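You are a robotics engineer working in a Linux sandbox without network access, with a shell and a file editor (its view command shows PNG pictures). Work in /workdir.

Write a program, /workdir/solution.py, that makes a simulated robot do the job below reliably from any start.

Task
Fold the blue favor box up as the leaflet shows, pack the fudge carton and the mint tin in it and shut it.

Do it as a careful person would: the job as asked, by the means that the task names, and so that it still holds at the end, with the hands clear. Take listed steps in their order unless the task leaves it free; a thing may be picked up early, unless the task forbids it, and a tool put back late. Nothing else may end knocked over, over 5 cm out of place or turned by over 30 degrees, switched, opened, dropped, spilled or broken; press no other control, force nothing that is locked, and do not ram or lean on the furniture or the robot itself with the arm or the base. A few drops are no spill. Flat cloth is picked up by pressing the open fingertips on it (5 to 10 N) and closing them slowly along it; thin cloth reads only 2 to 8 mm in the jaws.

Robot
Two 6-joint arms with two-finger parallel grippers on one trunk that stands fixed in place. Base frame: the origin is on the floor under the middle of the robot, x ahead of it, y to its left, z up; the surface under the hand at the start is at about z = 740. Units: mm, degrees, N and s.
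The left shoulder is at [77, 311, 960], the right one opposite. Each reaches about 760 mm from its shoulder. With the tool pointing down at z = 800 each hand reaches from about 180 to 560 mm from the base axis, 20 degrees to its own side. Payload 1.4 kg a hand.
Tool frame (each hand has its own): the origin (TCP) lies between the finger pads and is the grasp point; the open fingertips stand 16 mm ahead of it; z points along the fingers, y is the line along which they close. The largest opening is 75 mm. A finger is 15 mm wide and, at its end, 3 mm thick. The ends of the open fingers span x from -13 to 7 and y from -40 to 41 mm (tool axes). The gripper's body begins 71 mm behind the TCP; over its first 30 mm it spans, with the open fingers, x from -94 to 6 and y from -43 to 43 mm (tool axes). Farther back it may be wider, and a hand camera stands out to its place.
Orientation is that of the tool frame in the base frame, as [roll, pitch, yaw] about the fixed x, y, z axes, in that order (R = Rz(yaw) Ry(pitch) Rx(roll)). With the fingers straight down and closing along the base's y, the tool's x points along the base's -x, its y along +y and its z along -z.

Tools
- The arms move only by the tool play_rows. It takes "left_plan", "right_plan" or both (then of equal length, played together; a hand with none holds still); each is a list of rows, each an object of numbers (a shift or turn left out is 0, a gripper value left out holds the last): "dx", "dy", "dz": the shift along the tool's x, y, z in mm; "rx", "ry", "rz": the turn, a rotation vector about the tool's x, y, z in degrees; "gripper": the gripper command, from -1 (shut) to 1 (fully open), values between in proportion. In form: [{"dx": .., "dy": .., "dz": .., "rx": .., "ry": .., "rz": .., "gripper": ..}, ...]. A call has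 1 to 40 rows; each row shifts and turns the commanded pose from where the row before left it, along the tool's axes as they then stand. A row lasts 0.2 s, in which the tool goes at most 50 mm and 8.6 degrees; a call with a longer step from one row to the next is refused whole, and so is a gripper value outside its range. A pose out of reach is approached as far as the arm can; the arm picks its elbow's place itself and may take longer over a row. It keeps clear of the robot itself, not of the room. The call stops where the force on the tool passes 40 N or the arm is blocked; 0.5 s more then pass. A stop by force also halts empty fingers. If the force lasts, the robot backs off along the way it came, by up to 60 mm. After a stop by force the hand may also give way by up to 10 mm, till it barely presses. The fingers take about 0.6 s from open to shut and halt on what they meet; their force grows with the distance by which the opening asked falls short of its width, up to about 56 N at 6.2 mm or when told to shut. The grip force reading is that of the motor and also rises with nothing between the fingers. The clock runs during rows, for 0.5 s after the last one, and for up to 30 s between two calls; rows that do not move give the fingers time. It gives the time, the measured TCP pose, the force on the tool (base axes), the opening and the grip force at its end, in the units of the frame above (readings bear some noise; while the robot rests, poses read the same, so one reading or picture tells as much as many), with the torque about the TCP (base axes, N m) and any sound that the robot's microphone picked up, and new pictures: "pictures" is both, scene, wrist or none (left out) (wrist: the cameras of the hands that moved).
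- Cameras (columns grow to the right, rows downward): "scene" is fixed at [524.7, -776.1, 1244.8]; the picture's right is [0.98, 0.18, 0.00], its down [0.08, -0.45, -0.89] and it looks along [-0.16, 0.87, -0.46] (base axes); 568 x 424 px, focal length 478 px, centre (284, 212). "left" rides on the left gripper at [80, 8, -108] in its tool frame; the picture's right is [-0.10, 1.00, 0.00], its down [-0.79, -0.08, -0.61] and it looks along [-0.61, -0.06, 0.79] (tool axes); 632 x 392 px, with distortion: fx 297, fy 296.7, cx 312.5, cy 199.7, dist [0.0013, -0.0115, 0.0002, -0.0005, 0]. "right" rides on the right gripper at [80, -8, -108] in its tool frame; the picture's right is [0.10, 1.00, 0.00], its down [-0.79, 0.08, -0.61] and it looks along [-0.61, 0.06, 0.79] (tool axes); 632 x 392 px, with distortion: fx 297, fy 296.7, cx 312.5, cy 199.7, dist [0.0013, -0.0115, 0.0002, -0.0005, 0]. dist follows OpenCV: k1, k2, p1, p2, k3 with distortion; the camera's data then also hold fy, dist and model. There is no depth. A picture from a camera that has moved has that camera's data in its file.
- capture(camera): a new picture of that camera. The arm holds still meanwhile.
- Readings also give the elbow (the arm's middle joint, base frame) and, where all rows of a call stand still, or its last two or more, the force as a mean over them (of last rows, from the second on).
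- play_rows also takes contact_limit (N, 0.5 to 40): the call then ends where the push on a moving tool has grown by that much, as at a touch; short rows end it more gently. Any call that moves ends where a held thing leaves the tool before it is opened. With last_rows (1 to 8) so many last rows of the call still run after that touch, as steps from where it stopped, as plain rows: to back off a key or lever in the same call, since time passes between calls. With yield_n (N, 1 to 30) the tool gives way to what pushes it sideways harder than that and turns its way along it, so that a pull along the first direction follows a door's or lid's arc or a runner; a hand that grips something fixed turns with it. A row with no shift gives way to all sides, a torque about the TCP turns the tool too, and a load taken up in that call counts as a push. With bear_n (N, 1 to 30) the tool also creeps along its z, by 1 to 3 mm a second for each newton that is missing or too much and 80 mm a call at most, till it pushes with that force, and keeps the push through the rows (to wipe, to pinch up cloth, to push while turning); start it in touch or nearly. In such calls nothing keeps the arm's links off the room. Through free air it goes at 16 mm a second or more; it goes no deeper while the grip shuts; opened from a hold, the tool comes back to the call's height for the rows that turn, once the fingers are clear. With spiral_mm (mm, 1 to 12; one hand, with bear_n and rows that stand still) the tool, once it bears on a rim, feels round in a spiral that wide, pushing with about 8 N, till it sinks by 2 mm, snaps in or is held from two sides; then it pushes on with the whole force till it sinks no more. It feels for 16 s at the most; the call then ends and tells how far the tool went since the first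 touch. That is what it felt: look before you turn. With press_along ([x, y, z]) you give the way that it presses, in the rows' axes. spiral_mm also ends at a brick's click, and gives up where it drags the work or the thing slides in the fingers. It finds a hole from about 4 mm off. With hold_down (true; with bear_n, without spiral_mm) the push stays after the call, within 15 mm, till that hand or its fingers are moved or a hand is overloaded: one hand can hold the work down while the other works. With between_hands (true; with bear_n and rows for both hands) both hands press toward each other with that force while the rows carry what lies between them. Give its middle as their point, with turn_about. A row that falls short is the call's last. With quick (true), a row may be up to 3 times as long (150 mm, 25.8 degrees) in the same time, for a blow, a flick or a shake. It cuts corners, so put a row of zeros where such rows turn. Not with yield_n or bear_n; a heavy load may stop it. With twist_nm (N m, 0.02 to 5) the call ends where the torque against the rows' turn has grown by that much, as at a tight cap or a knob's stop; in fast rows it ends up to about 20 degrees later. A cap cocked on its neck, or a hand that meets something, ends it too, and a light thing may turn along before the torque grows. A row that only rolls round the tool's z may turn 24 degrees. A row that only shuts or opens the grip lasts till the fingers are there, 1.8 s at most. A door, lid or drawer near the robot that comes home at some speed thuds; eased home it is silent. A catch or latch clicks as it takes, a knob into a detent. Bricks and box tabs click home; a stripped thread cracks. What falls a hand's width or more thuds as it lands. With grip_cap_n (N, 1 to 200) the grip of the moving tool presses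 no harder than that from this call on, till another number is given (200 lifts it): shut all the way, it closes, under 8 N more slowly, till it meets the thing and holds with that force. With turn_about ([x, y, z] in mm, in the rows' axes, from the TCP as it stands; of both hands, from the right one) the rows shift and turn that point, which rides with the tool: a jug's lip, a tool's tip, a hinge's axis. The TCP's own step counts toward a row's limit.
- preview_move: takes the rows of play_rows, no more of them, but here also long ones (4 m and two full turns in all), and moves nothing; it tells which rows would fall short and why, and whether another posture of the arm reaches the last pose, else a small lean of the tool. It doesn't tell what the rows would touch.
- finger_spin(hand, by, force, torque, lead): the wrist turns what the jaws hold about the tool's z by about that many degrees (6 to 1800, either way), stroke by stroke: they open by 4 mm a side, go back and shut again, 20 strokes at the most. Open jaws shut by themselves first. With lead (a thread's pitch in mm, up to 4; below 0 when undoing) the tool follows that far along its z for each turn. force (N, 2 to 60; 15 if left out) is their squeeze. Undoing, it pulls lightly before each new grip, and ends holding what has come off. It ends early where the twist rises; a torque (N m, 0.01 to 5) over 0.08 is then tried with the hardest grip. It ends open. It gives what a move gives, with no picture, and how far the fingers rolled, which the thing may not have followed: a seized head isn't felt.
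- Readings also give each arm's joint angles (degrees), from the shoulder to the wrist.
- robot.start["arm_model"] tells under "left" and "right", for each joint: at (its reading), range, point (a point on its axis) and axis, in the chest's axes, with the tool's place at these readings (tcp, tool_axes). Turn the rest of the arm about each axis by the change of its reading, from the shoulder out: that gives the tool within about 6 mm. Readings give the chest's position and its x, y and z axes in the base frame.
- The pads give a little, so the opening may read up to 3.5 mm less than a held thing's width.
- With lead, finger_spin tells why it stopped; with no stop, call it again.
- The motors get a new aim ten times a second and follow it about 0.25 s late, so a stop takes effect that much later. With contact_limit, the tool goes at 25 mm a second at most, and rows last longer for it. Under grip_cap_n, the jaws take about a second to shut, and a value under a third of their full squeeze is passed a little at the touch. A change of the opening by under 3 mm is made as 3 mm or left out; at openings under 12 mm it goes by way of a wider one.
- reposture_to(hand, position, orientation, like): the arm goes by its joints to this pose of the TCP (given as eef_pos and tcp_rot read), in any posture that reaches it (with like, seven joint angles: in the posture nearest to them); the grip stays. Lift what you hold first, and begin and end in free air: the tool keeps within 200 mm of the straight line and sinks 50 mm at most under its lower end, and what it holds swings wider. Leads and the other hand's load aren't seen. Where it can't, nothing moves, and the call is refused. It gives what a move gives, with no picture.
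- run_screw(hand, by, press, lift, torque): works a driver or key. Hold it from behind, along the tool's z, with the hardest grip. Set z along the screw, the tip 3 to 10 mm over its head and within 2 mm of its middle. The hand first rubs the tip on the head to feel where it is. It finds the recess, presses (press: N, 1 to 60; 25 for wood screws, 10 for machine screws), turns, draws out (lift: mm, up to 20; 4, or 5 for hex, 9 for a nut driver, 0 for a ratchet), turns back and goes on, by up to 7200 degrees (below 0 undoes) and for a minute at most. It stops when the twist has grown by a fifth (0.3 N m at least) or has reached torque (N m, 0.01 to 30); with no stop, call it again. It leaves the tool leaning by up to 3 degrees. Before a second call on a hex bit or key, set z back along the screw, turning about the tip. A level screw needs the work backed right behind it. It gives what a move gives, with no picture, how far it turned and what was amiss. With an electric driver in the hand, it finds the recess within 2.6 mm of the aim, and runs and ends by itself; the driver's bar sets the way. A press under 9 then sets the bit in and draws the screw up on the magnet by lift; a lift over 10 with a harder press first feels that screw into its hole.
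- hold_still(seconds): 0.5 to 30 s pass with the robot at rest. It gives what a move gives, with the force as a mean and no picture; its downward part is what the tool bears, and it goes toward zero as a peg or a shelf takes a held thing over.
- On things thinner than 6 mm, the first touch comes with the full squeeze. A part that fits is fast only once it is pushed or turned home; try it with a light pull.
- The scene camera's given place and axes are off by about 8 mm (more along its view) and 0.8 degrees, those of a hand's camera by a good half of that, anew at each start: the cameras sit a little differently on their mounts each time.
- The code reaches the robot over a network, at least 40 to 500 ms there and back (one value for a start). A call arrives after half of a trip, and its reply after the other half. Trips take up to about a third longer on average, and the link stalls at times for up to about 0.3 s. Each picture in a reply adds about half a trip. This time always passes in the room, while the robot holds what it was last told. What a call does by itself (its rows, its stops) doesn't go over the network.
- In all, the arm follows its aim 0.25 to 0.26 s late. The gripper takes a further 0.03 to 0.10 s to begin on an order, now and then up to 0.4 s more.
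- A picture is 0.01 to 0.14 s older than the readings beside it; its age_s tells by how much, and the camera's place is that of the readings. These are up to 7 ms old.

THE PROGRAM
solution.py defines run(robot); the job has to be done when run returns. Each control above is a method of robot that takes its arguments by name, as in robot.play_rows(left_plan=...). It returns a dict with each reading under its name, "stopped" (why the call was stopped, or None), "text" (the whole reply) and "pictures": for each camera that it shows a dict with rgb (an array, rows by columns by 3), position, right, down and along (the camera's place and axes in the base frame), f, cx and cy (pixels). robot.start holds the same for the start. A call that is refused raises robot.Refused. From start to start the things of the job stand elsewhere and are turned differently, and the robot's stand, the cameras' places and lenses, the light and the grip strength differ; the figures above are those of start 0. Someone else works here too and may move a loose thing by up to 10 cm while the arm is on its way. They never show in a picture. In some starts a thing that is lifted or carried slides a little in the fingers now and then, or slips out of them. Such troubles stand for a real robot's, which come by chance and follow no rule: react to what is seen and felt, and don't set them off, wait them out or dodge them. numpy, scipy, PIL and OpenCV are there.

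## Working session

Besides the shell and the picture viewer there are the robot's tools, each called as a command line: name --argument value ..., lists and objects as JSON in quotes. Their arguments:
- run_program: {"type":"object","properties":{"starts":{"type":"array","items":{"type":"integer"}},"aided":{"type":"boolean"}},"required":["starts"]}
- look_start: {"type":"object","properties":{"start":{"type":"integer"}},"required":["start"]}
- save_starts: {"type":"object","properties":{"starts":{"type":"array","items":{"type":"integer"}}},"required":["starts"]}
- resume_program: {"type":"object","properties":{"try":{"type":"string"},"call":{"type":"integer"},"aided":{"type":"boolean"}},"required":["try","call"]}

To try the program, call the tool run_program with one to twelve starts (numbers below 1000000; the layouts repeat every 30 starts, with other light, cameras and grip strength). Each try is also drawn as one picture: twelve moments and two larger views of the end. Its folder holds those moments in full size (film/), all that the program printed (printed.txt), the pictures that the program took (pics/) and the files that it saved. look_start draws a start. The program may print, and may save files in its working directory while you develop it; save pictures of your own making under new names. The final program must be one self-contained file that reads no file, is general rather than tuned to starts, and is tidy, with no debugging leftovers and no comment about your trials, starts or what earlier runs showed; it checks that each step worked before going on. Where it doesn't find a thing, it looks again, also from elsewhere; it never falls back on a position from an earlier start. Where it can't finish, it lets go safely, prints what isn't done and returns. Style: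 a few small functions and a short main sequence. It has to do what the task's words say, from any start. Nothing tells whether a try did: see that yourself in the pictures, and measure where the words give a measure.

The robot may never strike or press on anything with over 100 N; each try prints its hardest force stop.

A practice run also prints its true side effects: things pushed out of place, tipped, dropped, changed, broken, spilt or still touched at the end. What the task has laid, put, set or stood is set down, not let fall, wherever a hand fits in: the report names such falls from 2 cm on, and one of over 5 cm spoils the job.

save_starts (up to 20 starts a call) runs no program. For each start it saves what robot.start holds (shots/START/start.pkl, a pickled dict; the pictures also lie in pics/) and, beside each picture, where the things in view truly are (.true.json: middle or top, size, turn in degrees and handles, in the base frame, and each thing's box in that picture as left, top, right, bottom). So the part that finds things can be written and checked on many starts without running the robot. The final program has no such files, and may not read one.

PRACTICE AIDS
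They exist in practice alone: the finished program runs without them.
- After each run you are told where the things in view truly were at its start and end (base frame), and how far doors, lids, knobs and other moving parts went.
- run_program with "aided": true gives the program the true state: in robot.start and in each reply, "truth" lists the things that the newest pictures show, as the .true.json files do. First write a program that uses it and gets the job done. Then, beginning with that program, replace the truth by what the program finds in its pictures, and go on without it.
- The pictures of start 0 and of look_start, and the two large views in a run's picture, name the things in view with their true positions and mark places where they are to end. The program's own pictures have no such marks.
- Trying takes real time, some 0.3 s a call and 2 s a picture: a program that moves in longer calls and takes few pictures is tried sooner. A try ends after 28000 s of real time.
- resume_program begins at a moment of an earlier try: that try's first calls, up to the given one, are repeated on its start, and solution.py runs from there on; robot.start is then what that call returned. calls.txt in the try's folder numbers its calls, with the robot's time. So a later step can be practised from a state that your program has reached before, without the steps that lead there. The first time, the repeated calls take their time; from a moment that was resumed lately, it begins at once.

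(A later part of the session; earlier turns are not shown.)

View /workdir/v/a.png

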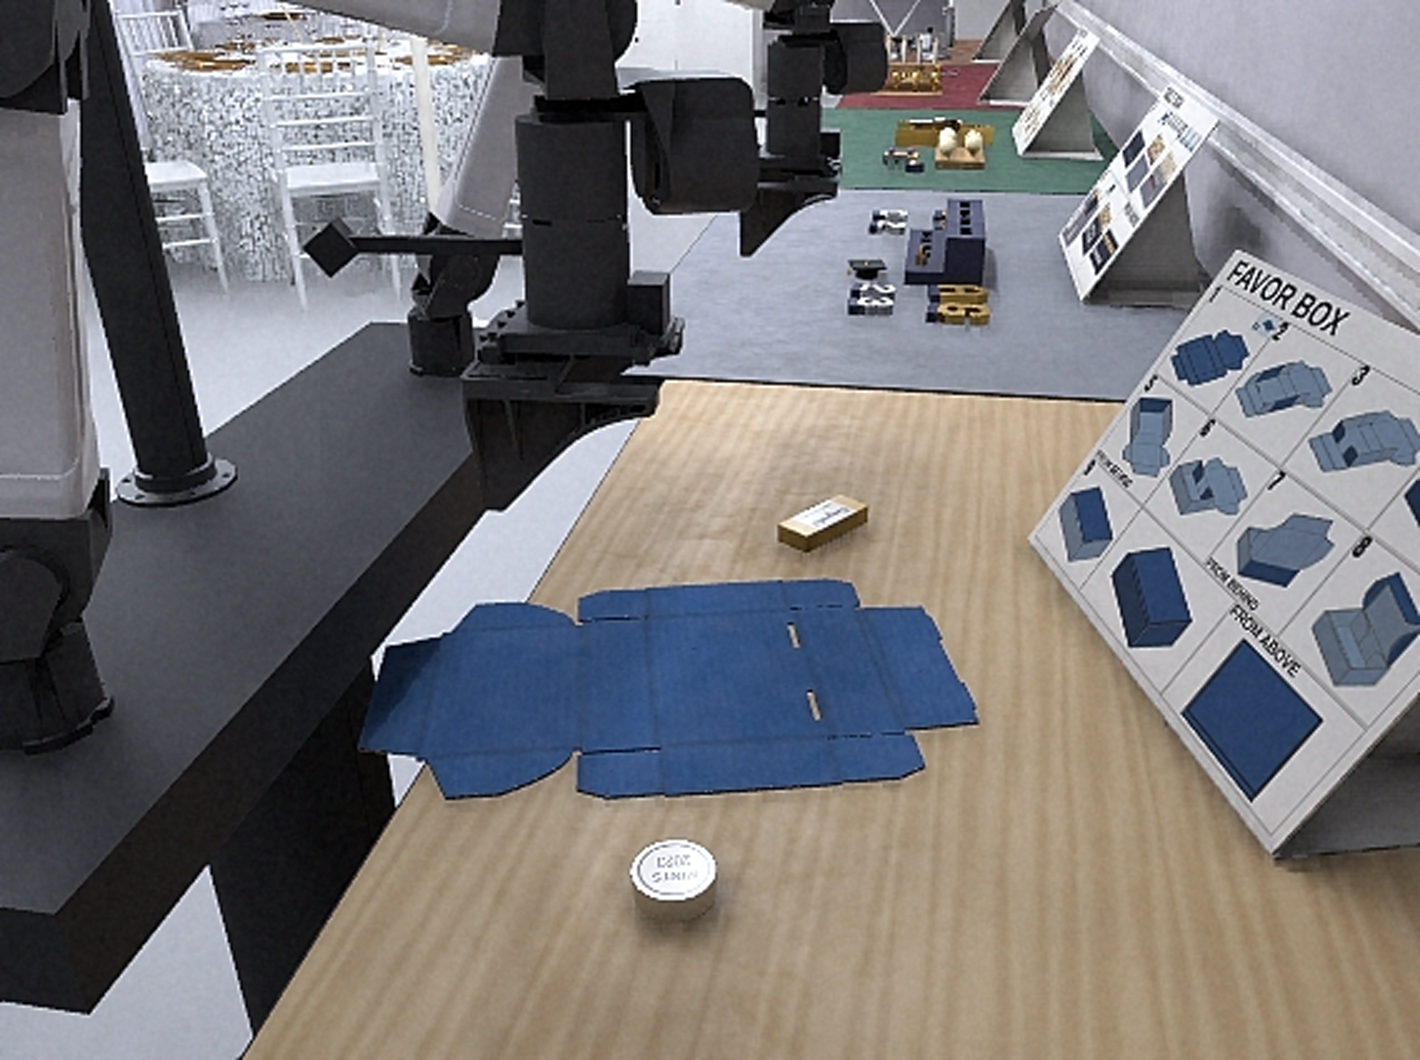

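View /workdir/v/m0.png

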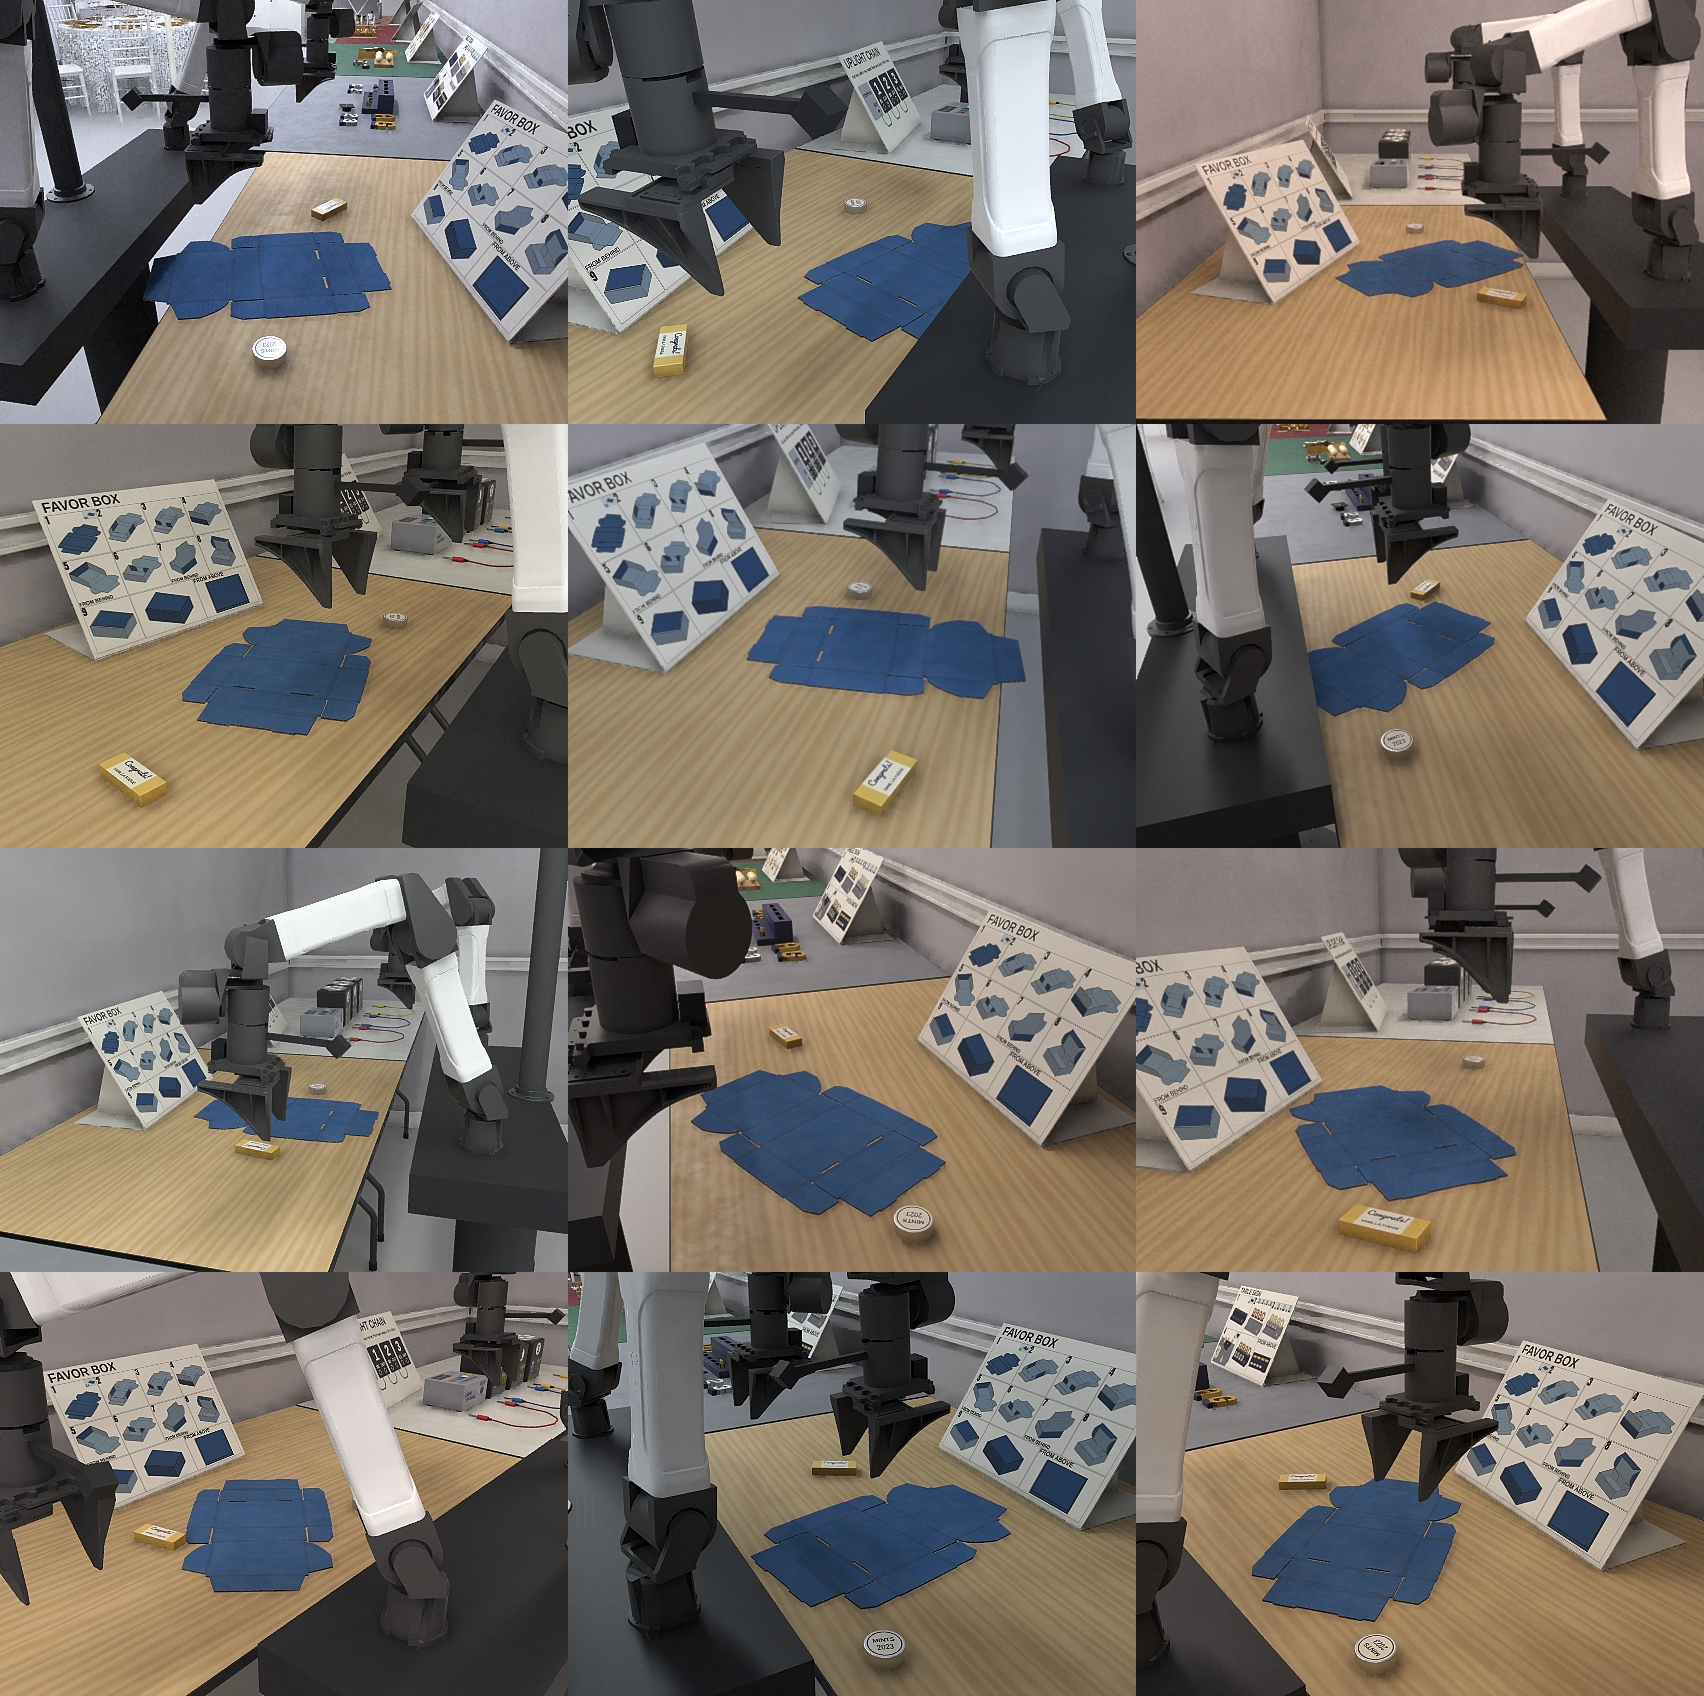

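View /workdir/v/m1.png

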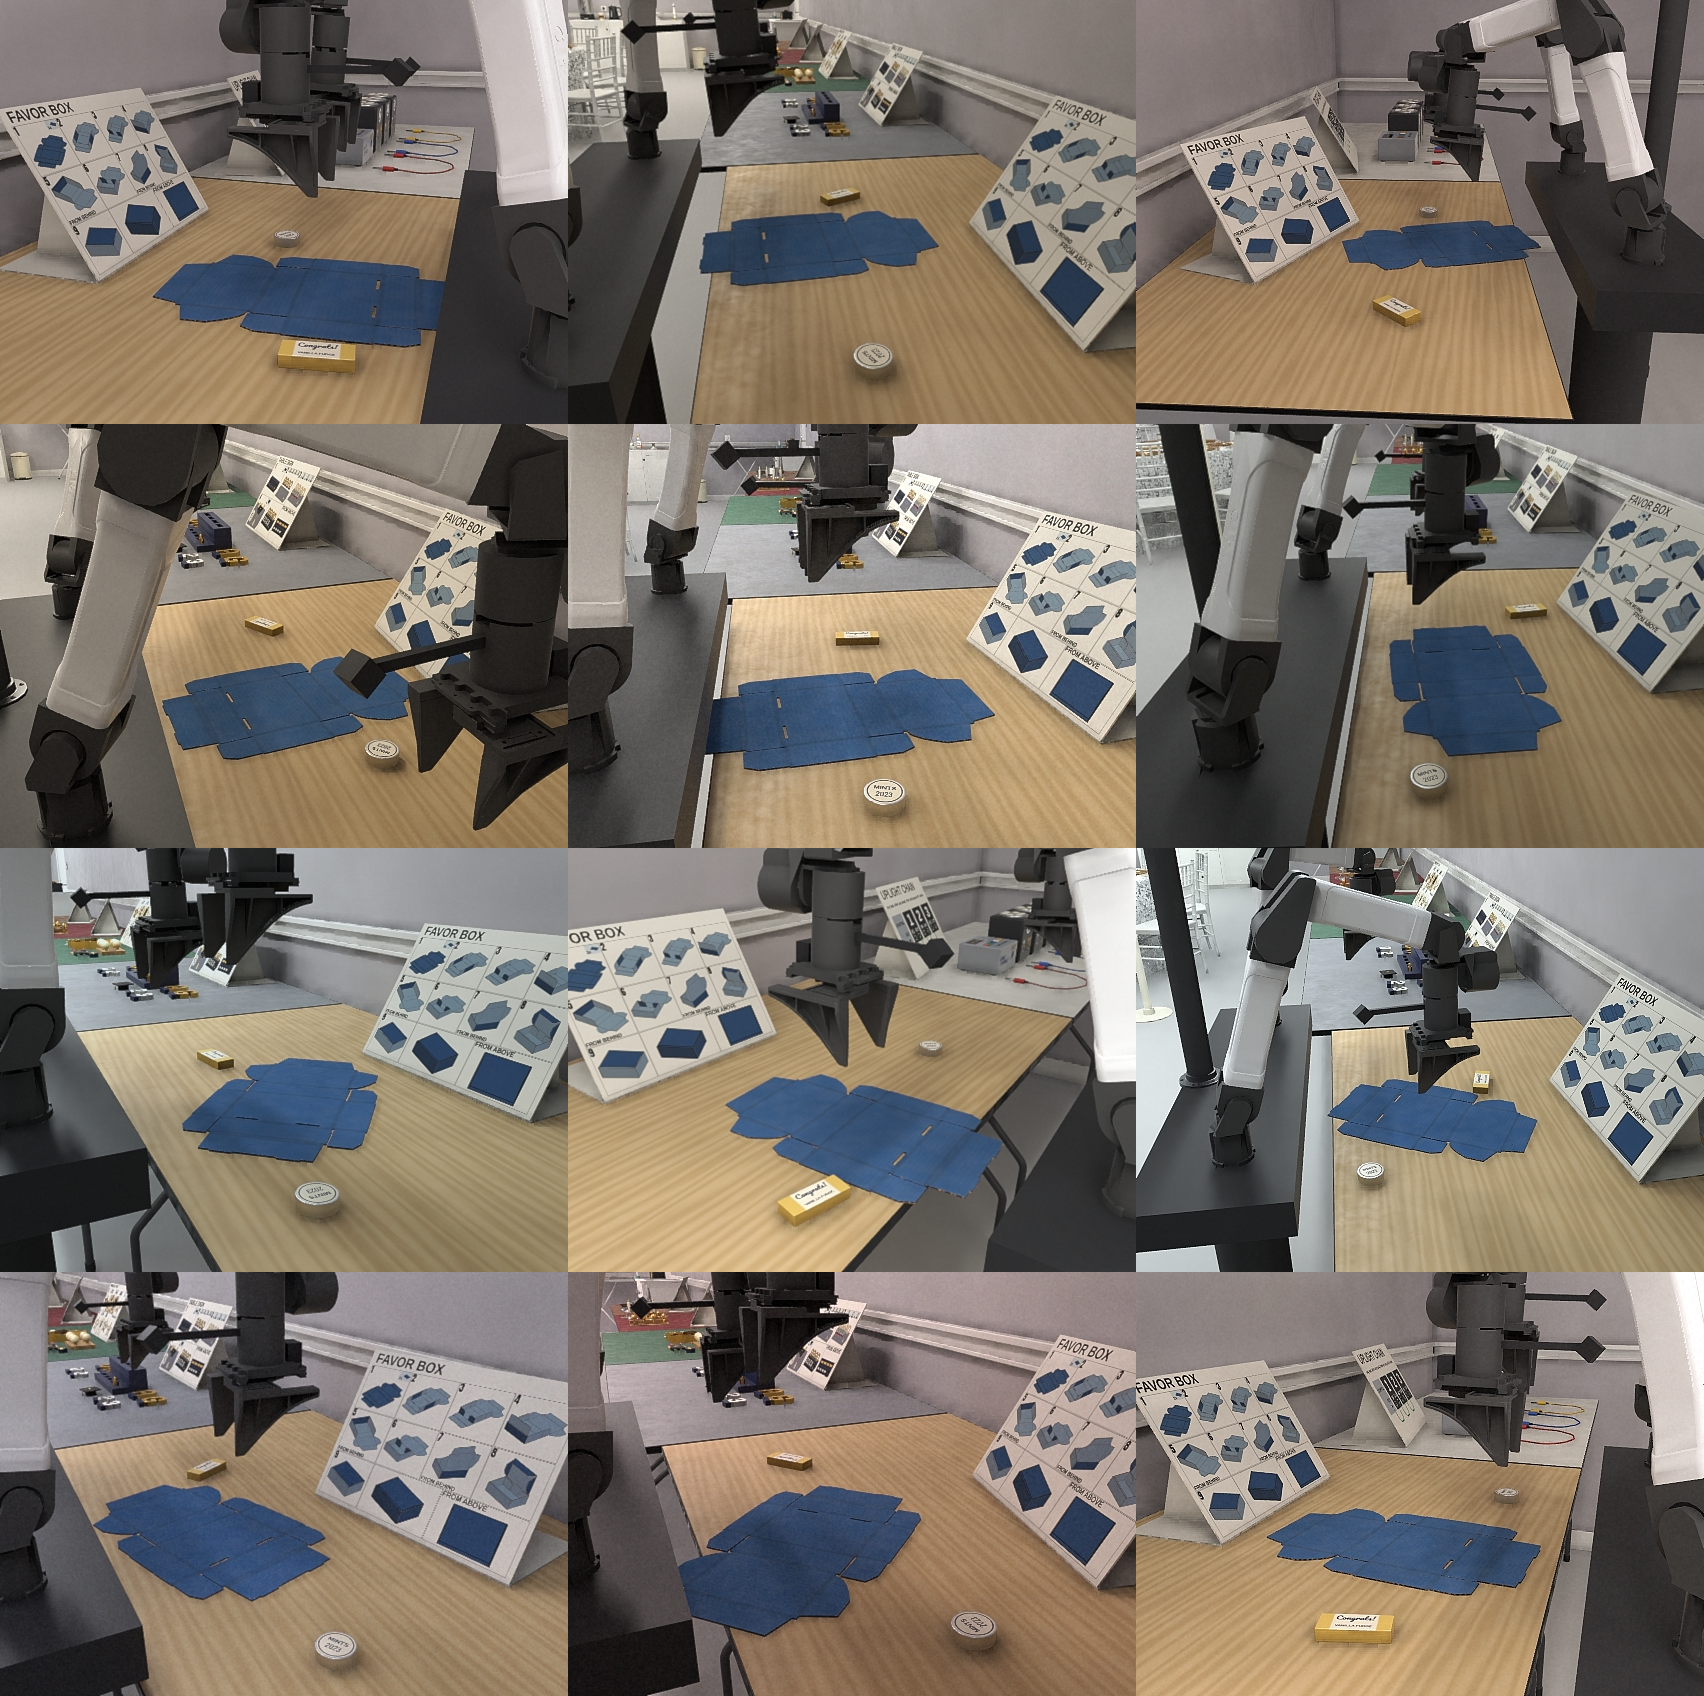

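```bash
cd /workdir; cat shots/0/pics/000_right.true.json | python3 -c "
import json,sys
for t in json.load(sys.stdin)['things']: print(t)"; python3 -c "
import json,pickle,glob
names=set()
for s in range(30):
    for f in glob.glob(f'/workdir/shots/{s}/pics/*.true.json'):
        for t in json.load(open(f))['things']: names.add(t['name'])
print(names)
"; pip list 2>/dev/null
```

```text
{'name': 'blue favor box', 'centre': [403.0, -22.0, 741.0], 'size': [173.0, 123.0, 3.0], 'yaw': 106.0, 'tilt': 0, 'foot_top_z': [740.0, 743.0], 'box': [346, 120, 493, 210]}
{'name': 'fudge carton', 'centre': [449.0, 230.0, 749.0], 'size': [90.0, 36.0, 18.0], 'yaw': -125.0, 'tilt': 0, 'foot_top_z': [740.0, 758.0], 'box': [536, 198, 590, 250]}
{'name': 'blue favor box inside', 'top': [401.0, -22.0, 743.0], 'size': [146.0, 86.0], 'yaw': 106.0}
{'name': 'mint tin', 'centre': [407.0, -253.0, 749.0], 'size': [50.0, 50.0, 18.0], 'yaw': -165.0, 'tilt': 0, 'foot_top_z': [740.0, 758.0], 'box': [217, 126, 258, 167]}
{'name': 'blue favor box left lid wing', 'centre': [264.0, -165.0, 741.0], 'handles': [[257.0, -184.0, 741.0]], 'moves': 'turns', 'axis': [-0.96, -0.27, 0.0], 'pivot': [262.0, -146.0, 741.0], 'now': 0.0, 'shut_open': [90.0, 0.0], 'box': [301, -7, 349, 84]}
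{'name': 'blue favor box left back ear', 'centre': [349.0, -153.0, 741.0], 'handles': [[325.0, -149.0, 741.0]], 'moves': 'turns', 'axis': [-0.27, 0.96, 0.0], 'pivot': [377.0, -146.0, 741.0], 'now': 0.0, 'shut_open': [90.0, 0.0], 'box': [304, 87, 344, 139]}
{'name': 'blue favor box lid', 'centre': [240.0, -67.0, 741.0], 'moves': 'turns', 'axis': [-0.27, 0.96, 0.0], 'pivot': [294.0, -52.0, 741.0], 'now': -0.0, 'shut_open': [90.0, 0.0], 'box': [346, -7, 521, 91]}
{'name': 'blue favor box back wall', 'centre': [319.0, -45.0, 741.0], 'moves': 'turns', 'axis': [-0.27, 0.96, 0.0], 'pivot': [344.0, -38.0, 741.0], 'now': -0.0, 'shut_open': [90.0, 0.0], 'box': [345, 74, 504, 133]}
{'name': 'blue favor box left side', 'centre': [433.0, -130.0, 741.0], 'moves': 'turns', 'axis': [-0.96, -0.27, 0.0], 'pivot': [426.0, -105.0, 741.0], 'now': -0.0, 'shut_open': [90.0, 0.0], 'box': [306, 134, 349, 211]}
{'name': 'blue favor box lid flap', 'centre': [165.0, -88.0, 741.0], 'handles': [[152.0, -92.0, 741.0]], 'moves': 'turns', 'axis': [-0.27, 0.96, 0.0], 'pivot': [186.0, -82.0, 741.0], 'now': -0.0, 'shut_open': [90.0, 0.0]}
{'name': 'blue favor box right lid wing', 'centre': [210.0, 29.0, 741.0], 'handles': [[194.0, 41.0, 741.0]], 'moves': 'turns', 'axis': [0.96, 0.27, 0.0], 'pivot': [218.0, 12.0, 741.0], 'now': 0.0, 'shut_open': [90.0, 0.0], 'box': [500, -5, 566, 71]}
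{'name': 'blue favor box left front ear', 'centre': [517.0, -106.0, 741.0], 'handles': [[536.0, -90.0, 741.0]], 'moves': 'turns', 'axis': [0.27, -0.96, 0.0], 'pivot': [489.0, -115.0, 741.0], 'now': -0.0, 'shut_open': [90.0, 0.0], 'box': [317, 208, 348, 239]}
{'name': 'blue favor box right back ear', 'centre': [289.0, 63.0, 741.0], 'handles': [[269.0, 53.0, 741.0]], 'moves': 'turns', 'axis': [-0.27, 0.96, 0.0], 'pivot': [317.0, 71.0, 741.0], 'now': 0.0, 'shut_open': [90.0, 0.0], 'box': [493, 68, 545, 123]}
{'name': 'blue favor box front wall', 'centre': [487.0, 1.0, 741.0], 'moves': 'turns', 'axis': [0.27, -0.96, 0.0], 'pivot': [462.0, -5.0, 741.0], 'now': -0.0, 'shut_open': [90.0, 0.0], 'box': [348, 202, 470, 235]}
{'name': 'blue favor box right side', 'centre': [373.0, 86.0, 741.0], 'moves': 'turns', 'axis': [0.96, 0.27, 0.0], 'pivot': [380.0, 61.0, 741.0], 'now': -0.0, 'shut_open': [90.0, 0.0], 'box': [470, 118, 536, 201]}
{'name': 'blue favor box wall top', 'centre': [515.0, 9.0, 741.0], 'moves': 'turns', 'axis': [0.27, -0.96, 0.0], 'pivot': [511.0, 8.0, 741.0], 'now': -0.0, 'shut_open': [90.0, 0.0], 'box': [352, 229, 461, 238]}
{'blue favor box', 'blue favor box right lid wing', 'blue favor box left lid wing', 'blue favor box left side', 'blue favor box right back ear', 'blue favor box left back ear', 'blue favor box lid flap', 'blue favor box left front ear', 'blue favor box inner wall', 'red plug', 'blue favor box back wall', 'blue favor box right side', 'blue favor box lid', 'mint tin', 'three-shaped numeral', 'blue favor box right front ear', 'blue favor box front wall', 'blue favor box inside', 'fudge carton', 'blue favor box wall top'}
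```

```bash
cd /workdir; cat > lib0.py <<'EOF'
import numpy as np, cv2, json, pickle, time
from scipy.spatial.transform import Rotation as Rot
np.set_printoptions(precision=1, suppress=True, linewidth=200)
def rpy(a): return Rot.from_euler('xyz', a, degrees=True).as_matrix()
def rot(axis, deg):
    axis=np.array(axis,float); return Rot.from_rotvec(axis/np.linalg.norm(axis)*np.radians(deg)).as_matrix()
DOWN=np.diag([-1.,1,-1])
class Hand:
    def __init__(s, robot, side):
        s.r=robot; s.side=side; s.last=robot.start
        s.p=np.array(robot.start[side+'_eef_pos']); s.R=rpy(robot.start[side+'_tcp_rot'])
    def rows(s,p,R,g=None,v=40,w=8):
        p=np.array(p,float)
        rv=Rot.from_matrix(s.R.T@R).as_rotvec()
        n=int(max(1,np.ceil(np.linalg.norm(p-s.p)/v),np.ceil(np.degrees(np.linalg.norm(rv))/w)))
        out=[]; d=(p-s.p)/n; dR=Rot.from_rotvec(rv/n).as_matrix()
        for i in range(n):
            l=s.R.T@d; a=np.degrees(rv/n)
            row=dict(dx=l[0],dy=l[1],dz=l[2],rx=a[0],ry=a[1],rz=a[2])
            if g is not None: row['gripper']=g
            out.append({k:float(x) for k,x in row.items()}); s.p=s.p+d; s.R=s.R@dR
        return out
    def go(s,p,R,g=None,v=40,w=8,**kw):
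        rows=s.rows(p,R,g,v,w)
        while rows:
            s.last=s.r.play_rows(**{s.side+'_plan':rows[:40]},**kw); rows=rows[40:]
        L=s.last
        e=Rot.from_matrix(rpy(L[s.side+'_tcp_rot'])@s.R.T).as_rotvec(degrees=True)
        print(s.side,'cmd',s.p,'err',np.array(L[s.side+'_eef_pos'])-s.p,'rot',e,'F',L[s.side+'_ft_force'],'w',L[s.side+'_width'],'q',L[s.side+'_joint angles'],L['stopped'])
        return L
EOF
cat > body.py <<'EOF'
def run(robot):
    R=Hand(robot,'right'); L=Hand(robot,'left')
    r=R.go([480,-150,950],rot([0,0,1],15)@rot([0,1,0],-20)@DOWN,pictures='both'); print(r['text']); print({k:v for k,v in r.items() if k not in('pictures','text')})
    R.go([560,-90,980],rot([0,0,1],10)@rot([0,1,0],-10)@DOWN,pictures='both')
    R.go([520,-60,1000],rot([0,0,1],10)@rot([0,1,0],-30)@DOWN,pictures='both')
    R.go([450,-60,950],rot([0,0,1],10)@rot([0,1,0],-30)@DOWN,pictures='both')
    R.go([450,-50,1000],rot([0,0,1],15)@rot([0,1,0],30)@DOWN,pictures='both')
    R.go([550,-20,950],rot([0,0,1],15)@rot([0,1,0],25)@DOWN,pictures='both')
    R.go([350,-60,950],rot([0,0,1],15)@rot([0,1,0],35)@DOWN,pictures='both')
    r=robot.preview_move(right_plan=[dict(dx=-600)]); print(r)
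    r=robot.preview_move(right_plan=[dict(dx=-60)]); print(r)
    r=robot.capture(camera='scene'); print({k:v for k,v in r.items() if k!='pictures'})
EOF
cat lib0.py body.py > solution.py
```

```text
(no output)
```

run_program --starts '[0]' --aided true

```text
start 0: the program ran to its end; ended at 11 s after 10 calls; force stops 0; side effects: none; picture: runs/003_start0/film.png
truly, at the start (base frame, mm): blue favor box middle [403.0, -22.0, 741.0], turned 106.0 degrees; fudge carton middle [449.0, 230.0, 749.0], turned -125.0 degrees; blue favor box inside top [401.0, -22.0, 743.0], turned 106.0 degrees; mint tin middle [407.0, -253.0, 749.0], turned -165.0 degrees; blue favor box left lid wing middle [264.0, -165.0, 741.0], turned to 0.0 degrees (shut 90.0, open 0.0); blue favor box left back ear middle [349.0, -153.0, 741.0], turned to 0.0 degrees (shut 90.0, open 0.0); blue favor box lid middle [240.0, -67.0, 741.0], turned to -0.0 degrees (shut 90.0, open 0.0); blue favor box back wall middle [319.0, -45.0, 741.0], turned to -0.0 degrees (shut 90.0, open 0.0); blue favor box left side middle [433.0, -130.0, 741.0], turned to -0.0 degrees (shut 90.0, open 0.0); blue favor box lid flap middle [165.0, -88.0, 741.0], turned to -0.0 degrees (shut 90.0, open 0.0); blue favor box right lid wing middle [210.0, 29.0, 741.0], turned to 0.0 degrees (shut 90.0, open 0.0); blue favor box left front ear middle [517.0, -106.0, 741.0], turned to -0.0 degrees (shut 90.0, open 0.0); blue favor box right back ear middle [289.0, 63.0, 741.0], turned to 0.0 degrees (shut 90.0, open 0.0); blue favor box front wall middle [487.0, 1.0, 741.0], turned to -0.0 degrees (shut 90.0, open 0.0); blue favor box right side middle [373.0, 86.0, 741.0], turned to -0.0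 degrees (shut 90.0, open 0.0); blue favor box wall top middle [515.0, 9.0, 741.0], turned to -0.0 degrees (shut 90.0, open 0.0)
truly, at the end (base frame, mm): blue favor box middle [403.0, -22.0, 741.0], turned 106.0 degrees; fudge carton middle [449.0, 230.0, 749.0], turned -125.0 degrees; blue favor box inside top [401.0, -22.0, 743.0], turned 106.0 degrees; mint tin middle [407.0, -253.0, 749.0], turned -165.0 degrees; blue favor box left lid wing middle [264.0, -165.0, 741.0], turned to 0.0 degrees (shut 90.0, open 0.0); blue favor box lid middle [240.0, -67.0, 741.0], turned to -0.0 degrees (shut 90.0, open 0.0); blue favor box lid flap middle [165.0, -88.0, 741.0], turned to -0.0 degrees (shut 90.0, open 0.0); blue favor box left back ear middle [349.0, -153.0, 741.0], turned to 0.0 degrees (shut 90.0, open 0.0); blue favor box back wall middle [319.0, -45.0, 741.0], turned to -0.0 degrees (shut 90.0, open 0.0); blue favor box right lid wing middle [210.0, 29.0, 741.0], turned to 0.0 degrees (shut 90.0, open 0.0); blue favor box left side middle [433.0, -130.0, 741.0], turned to -0.0 degrees (shut 90.0, open 0.0); blue favor box right back ear middle [289.0, 63.0, 741.0], turned to 0.0 degrees (shut 90.0, open 0.0); blue favor box right side middle [373.0, 86.0, 741.0], turned to -0.0 degrees (shut 90.0, open 0.0); blue favor box left front ear middle [517.0, -106.0, 741.0], turned to -0.0 degrees (shut 90.0, open 0.0); blue favor box front wall middle [487.0, 1.0, 741.0], turned to -0.0 degrees (shut 90.0, open 0.0); blue favor box wall top middle [515.0, 9.0, 741.0], turned to -0.0 degrees (shut 90.0, open 0.0)
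truly, parts that move: blue favor box left lid wing turns from 90 (shut) to 0 (open) degrees: 0 at the start, 0 to 0 on the way, 0 at the end; blue favor box left back ear turns from 90 (shut) to 0 (open) degrees: 0 at the start, 0 to 0 on the way, 0 at the end; blue favor box lid turns from 90 (shut) to 0 (open) degrees: -0 at the start, -0 to -0 on the way, -0 at the end; blue favor box back wall turns from 90 (shut) to 0 (open) degrees: -0 at the start, -0 to -0 on the way, -0 at the end; blue favor box left side turns from 90 (shut) to 0 (open) degrees: -0 at the start, -0 to -0 on the way, -0 at the end; blue favor box lid flap turns from 90 (shut) to 0 (open) degrees: -0 at the start, -0 to -0 on the way, -0 at the end; blue favor box right lid wing turns from 90 (shut) to 0 (open) degrees: 0 at the start, 0 to 0 on the way, 0 at the end; blue favor box left front ear turns from 90 (shut) to 0 (open) degrees: -0 at the start, -0 to -0 on the way, -0 at the end
: [740.0, 758.0]}, {'name': 'blue favor box left lid wing', 'centre': [264.0, -165.0, 741.0], 'handles': [[257.0, -184.0, 741.0]], 'moves': 'turns', 'axis': [-0.96, -0.27, 0.0], 'pivot': [262.0, -146.0, 741.0], 'now': 0.0, 'shut_open': [90.0, 0.0]}, {'name': 'blue favor box lid', 'centre': [240.0, -67.0, 741.0], 'moves': 'turns', 'axis': [-0.27, 0.96, 0.0], 'pivot': [294.0, -52.0, 741.0], 'now': -0.0, 'shut_open': [90.0, 0.0]}, {'name': 'blue favor box lid flap', 'centre': [165.0, -88.0, 741.0], 'handles': [[152.0, -92.0, 741.0]], 'moves': 'turns', 'axis': [-0.27, 0.96, 0.0], 'pivot': [186.0, -82.0, 741.0], 'now': -0.0, 'shut_open': [90.0, 0.0]}, {'name': 'blue favor box left back ear', 'centre': [349.0, -153.0, 741.0], 'handles': [[325.0, -149.0, 741.0]], 'moves': 'turns', 'axis': [-0.27, 0.96, 0.0], 'pivot':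 [377.0, -146.0, 741.0], 'now': 0.0, 'shut_open': [90.0, 0.0]}, {'name': 'blue favor box back wall', 'centre': [319.0, -45.0, 741.0], 'moves': 'turns', 'axis': [-0.27, 0.96, 0.0], 'pivot': [344.0, -38.0, 741.0], 'now': -0.0, 'shut_open': [90.0, 0.0]}, {'name': 'blue favor box right lid wing', 'centre': [210.0, 29.0, 741.0], 'handles': [[194.0, 41.0, 741.0]], 'moves': 'turns', 'axis': [0.96, 0.27, 0.0], 'pivot': [218.0, 12.0, 741.0], 'now': 0.0, 'shut_open': [90.0, 0.0]}, {'name': 'blue favor box left side', 'centre': [433.0, -130.0, 741.0], 'moves': 'turns', 'axis': [-0.96, -0.27, 0.0], 'pivot': [426.0, -105.0, 741.0], 'now': -0.0, 'shut_open': [90.0, 0.0]}, {'name': 'blue favor box right back ear', 'centre': [289.0, 63.0, 741.0], 'handles': [[269.0, 53.0, 741.0]], 'moves': 'turns', 'axis': [-0.27, 0.96, 0.0], 'pivot': [317.0, 71.0, 741.0], 'now': 0.0, 'shut_open': [90.0, 0.0]}, {'name': 'blue favor box right side', 'centre': [373.0, 86.0, 741.0], 'moves': 'turns', 'axis': [0.96, 0.27, 0.0], 'pivot': [380.0, 61.0, 741.0], 'now': -0.0, 'shut_open': [90.0, 0.0]}, {'name': 'blue favor box left front ear', 'centre': [517.0, -106.0, 741.0], 'handles': [[536.0, -90.0, 741.0]], 'moves': 'turns', 'axis': [0.27, -0.96, 0.0], 'pivot': [489.0, -115.0, 741.0], 'now': -0.0, 'shut_open': [90.0, 0.0]}, {'name': 'blue favor box front wall', 'centre': [487.0, 1.0, 741.0], 'moves': 'turns', 'axis': [0.27, -0.96, 0.0], 'pivot': [462.0, -5.0, 741.0], 'now': -0.0, 'shut_open': [90.0, 0.0]}, {'name': 'blue favor box wall top', 'centre': [515.0, 9.0, 741.0], 'moves': 'turns', 'axis': [0.27, -0.96, 0.0], 'pivot': [511.0, 8.0, 741.0], 'now': -0.0, 'shut_open': [90.0, 0.0]}]}
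```

```bash
cd /workdir; ls runs/003_start0 runs/003_start0/*/; cut -c1-700 runs/003_start0/printed.txt | head -60; cat runs/003_start0/calls.txt | cut -c1-300
```

```text
runs/003_start0:
calls.txt
film
film.png
pics
printed.txt
solution.py

runs/003_start0/film/:
00_0s.png
01_2s.png
02_3s.png
03_3s.png
04_4s.png
05_5s.png
06_7s.png
07_8s.png
08_10s.png
09_10s.png
10_11s.png
11_11s.png

runs/003_start0/pics/:
000_left.json
000_left.png
000_right.json
000_right.png
000_scene.json
000_scene.png
001_right.json
001_right.png
001_scene.json
001_scene.png
002_right.json
002_right.png
002_scene.json
002_scene.png
003_right.json
003_right.png
003_scene.json
003_scene.png
004_right.json
004_right.png
004_scene.json
004_scene.png
005_right.json
005_right.png
005_scene.json
005_scene.png
006_right.json
006_right.png
006_scene.json
006_scene.png
007_right.json
007_right.png
007_scene.json
007_scene.png
010_scene.json
010_scene.png
right cmd [ 480. -150.  950.] err [-11.6   1.4   0. ] rot [ 0.1  1.7 -0.6] F [-7.6, -2.5, -2.5] w 75.0 q [20.3, 29.3, 0.0, 74.1, 58.3, 91.5, 5.9] None
time: 1.7
left_eef_pos: [336.3, 515.3, 953.1]
left_tcp_rot: [177.9, 0.8, -179.0]
left_ft_force: [-0.8, 0.2, -0.4]
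left_wrist_torque: [0.0, 0.01, -0.01]
left_width: 75.0
left_gripper_force: 0.1
left_joint angles: [-33.4, 23.9, 0.0, 81.6, 72.7, 91.3, -32.4]
left_elbow: [165.9, 370.0, 1200.9]
right_eef_pos: [468.4, -148.6, 950.0]
right_tcp_rot: [179.5, 18.4, -165.8]
right_ft_force: [-7.6, -2.5, -2.5]
right_wrist_torque: [0.04, 0.09, -0.05]
right_width: 75.0
right_gripper_force: 0.0
right_joint angles: [20.3, 29.3, 0.0, 74.1, 58.3, 91.5, 5.9]
right_elbow: [200.0, -248.2, 1190.0]
right joints allow a turn about the tool's z of: [110.0, -120.0]
chest position: [-0.1, -0.0, 959.9]
chest axes: [[1.0, 0.0, 0.0], [0.0, 1.0, 0.0], [0.0, 0.0, 1.0]]
{'stopped': None, 'time': 1.7, 'left_eef_pos': [336.3, 515.3, 953.1], 'left_tcp_rot': [177.9, 0.8, -179.0], 'left_ft_force': [-0.8, 0.2, -0.4], 'left_wrist_torque': [0.0, 0.01, -0.01], 'left_width': 75.0, 'left_gripper_force': 0.1, 'left_joint angles': [-33.4, 23.9, 0.0, 81.6, 72.7, 91.3, -32.4], 'left_elbow': [165.9, 370.0, 1200.9], 'right_eef_pos': [468.4, -148.6, 950.0], 'right_tcp_rot': [179.5, 18.4, -165.8], 'right_ft_force': [-7.6, -2.5, -2.5], 'right_wrist_torque': [0.04, 0.09, -0.05], 'right_width': 75.0, 'right_gripper_force': 0.0, 'right_joint angles': [20.3, 29.3, 0.0, 74.1, 58.3, 91.5, 5.9], 'right_elbow': [200.0, -248.2, 1190.0], "right joints allow a turn about the tool's z of"
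right cmd [560. -90. 980.] err [-26.9 -22.9  -6. ] rot [ 3.3 -9.6  3.2] F [-5.8, -1.9, -1.9] w 75.0 q [21.4, 56.2, 0.0, 22.3, 81.5, 91.5, 8.0] None
right cmd [ 520.  -60. 1000.] err [-51.4 -33.5 -35.1] rot [-0.  -0.6  3.9] F [6.5, 4.6, 2.6] w 75.0 q [28.3, 23.1, 0.0, 82.5, 44.6, 97.4, 12.4] None
right cmd [450. -60. 950.] err [-43.5 -37.2 -39.5] rot [-0.4 -1.2  3.6] F [5.2, 2.6, -0.7] w 75.0 q [32.8, 13.1, 0.0, 108.5, 29.0, 100.3, 16.3] None
right cmd [ 450.  -50. 1000.] err [-38.  -37.7 -42.1] rot [  7.1 -30.8   0.3] F [-8.2, -4.5, -2.9] w 75.0 q [30.1, 43.1, 0.0, 50.0, 85.7, 91.4, 15.1] None
right cmd [550. -20. 950.] err [-133.   -64.7    8.8] rot [  6.5 -26.7   0.4] F [-10.1, -4.5, -3.8] w 75.0 q [30.1, 43.8, 0.0, 48.5, 85.5, 91.4, 14.8] None
right cmd [350. -60. 950.] err [-118.3  -73.8  -85.3] rot [  3.8 -22.6   1.7] F [4.3, 3.1, -1.5] w 75.0 q [38.4, 19.0, 0.0, 113.0, 60.2, 87.6, 22.2] None
{'stopped': None, 'text': 'right hand would fall short: row 1 (row 1: joint 4 at its end (1 is at the shoulder); short by 387.0 mm and 0.0 degrees; no clear posture reaches the last pose from here)', 'right hand would fall short': 'row 1 (row 1: joint 4 at its end (1 is at the shoulder); short by 387.0 mm and 0.0 degrees; no clear posture reaches the last pose from here)', 'truth': [{'name': 'blue favor box', 'centre': [403.0, -22.0, 741.0], 'size': [173.0, 123.0, 3.0], 'yaw': 106.0, 'tilt': 0, 'foot_top_z': [740.0, 743.0]}, {'name': 'fudge carton', 'centre': [449.0, 230.0, 749.0], 'size': [90.0, 36.0, 18.0], 'yaw': -125.0, 'tilt': 0, 'foot_top_z': [740.0, 758.0]}, {'name': 'blue favor box i
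{'stopped': None, 'text': 'every row is in reach', 'every row is in reach': '', 'truth': [{'name': 'blue favor box', 'centre': [403.0, -22.0, 741.0], 'size': [173.0, 123.0, 3.0], 'yaw': 106.0, 'tilt': 0, 'foot_top_z': [740.0, 743.0]}, {'name': 'fudge carton', 'centre': [449.0, 230.0, 749.0], 'size': [90.0, 36.0, 18.0], 'yaw': -125.0, 'tilt': 0, 'foot_top_z': [740.0, 758.0]}, {'name': 'blue favor box inside', 'top': [401.0, -22.0, 743.0], 'size': [146.0, 86.0], 'yaw': 106.0}, {'name': 'mint tin', 'centre': [407.0, -253.0, 749.0], 'size': [50.0, 50.0, 18.0], 'yaw': -165.0, 'tilt': 0, 'foot_top_z': [740.0, 758.0]}, {'name': 'blue favor box left lid wing', 'centre': [264.0, -165.0, 741.0], 'hand
{'stopped': None, 'text': 'taken', 'taken': '', 'truth': [{'name': 'blue favor box', 'centre': [403.0, -22.0, 741.0], 'size': [173.0, 123.0, 3.0], 'yaw': 106.0, 'tilt': 0, 'foot_top_z': [740.0, 743.0]}, {'name': 'fudge carton', 'centre': [449.0, 230.0, 749.0], 'size': [90.0, 36.0, 18.0], 'yaw': -125.0, 'tilt': 0, 'foot_top_z': [740.0, 758.0]}, {'name': 'blue favor box inside', 'top': [401.0, -22.0, 743.0], 'size': [146.0, 86.0], 'yaw': 106.0}, {'name': 'mint tin', 'centre': [407.0, -253.0, 749.0], 'size': [50.0, 50.0, 18.0], 'yaw': -165.0, 'tilt': 0, 'foot_top_z': [740.0, 758.0]}, {'name': 'blue favor box left lid wing', 'centre': [264.0, -165.0, 741.0], 'handles': [[257.0, -184.0, 741.0]], 
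1 1.7 s play_rows
2 2.8 s play_rows
3 4.2 s play_rows
4 5.5 s play_rows
5 7.3 s play_rows
6 8.2 s play_rows
7 10.3 s play_rows
8 10.5 s preview_move
9 10.6 s preview_move
10 10.7 s capture
```

```bash
cd /workdir; cat > mont.py <<'EOF'
import sys,cv2,numpy as np
# usage: mont.py out cols scale files...
out,cols,sc=sys.argv[1],int(sys.argv[2]),float(sys.argv[3])
ims=[]
for f in sys.argv[4:]:
    im=cv2.imread(f)
    if im is None: continue
    im=cv2.resize(im,None,fx=sc,fy=sc,interpolation=cv2.INTER_CUBIC if sc>1 else cv2.INTER_AREA)
    cv2.putText(im,f.split('/')[-1][:-4],(3,12),0,0.45,(0,255,255),1)
    ims.append(im)
H=max(i.shape[0] for i in ims);W=max(i.shape[1] for i in ims)
rows=(len(ims)+cols-1)//cols
M=np.zeros((rows*H,cols*W,3),np.uint8)
for k,im in enumerate(ims): M[k//cols*H:k//cols*H+im.shape[0],k%cols*W:k%cols*W+im.shape[1]]=im
cv2.imwrite(out,M)
EOF
python3 mont.py v/a.png 3 0.8 runs/003_start0/pics/00[1-7]_right.png runs/003_start0/pics/00[47]_scene.png
```

```text
(no output)
```

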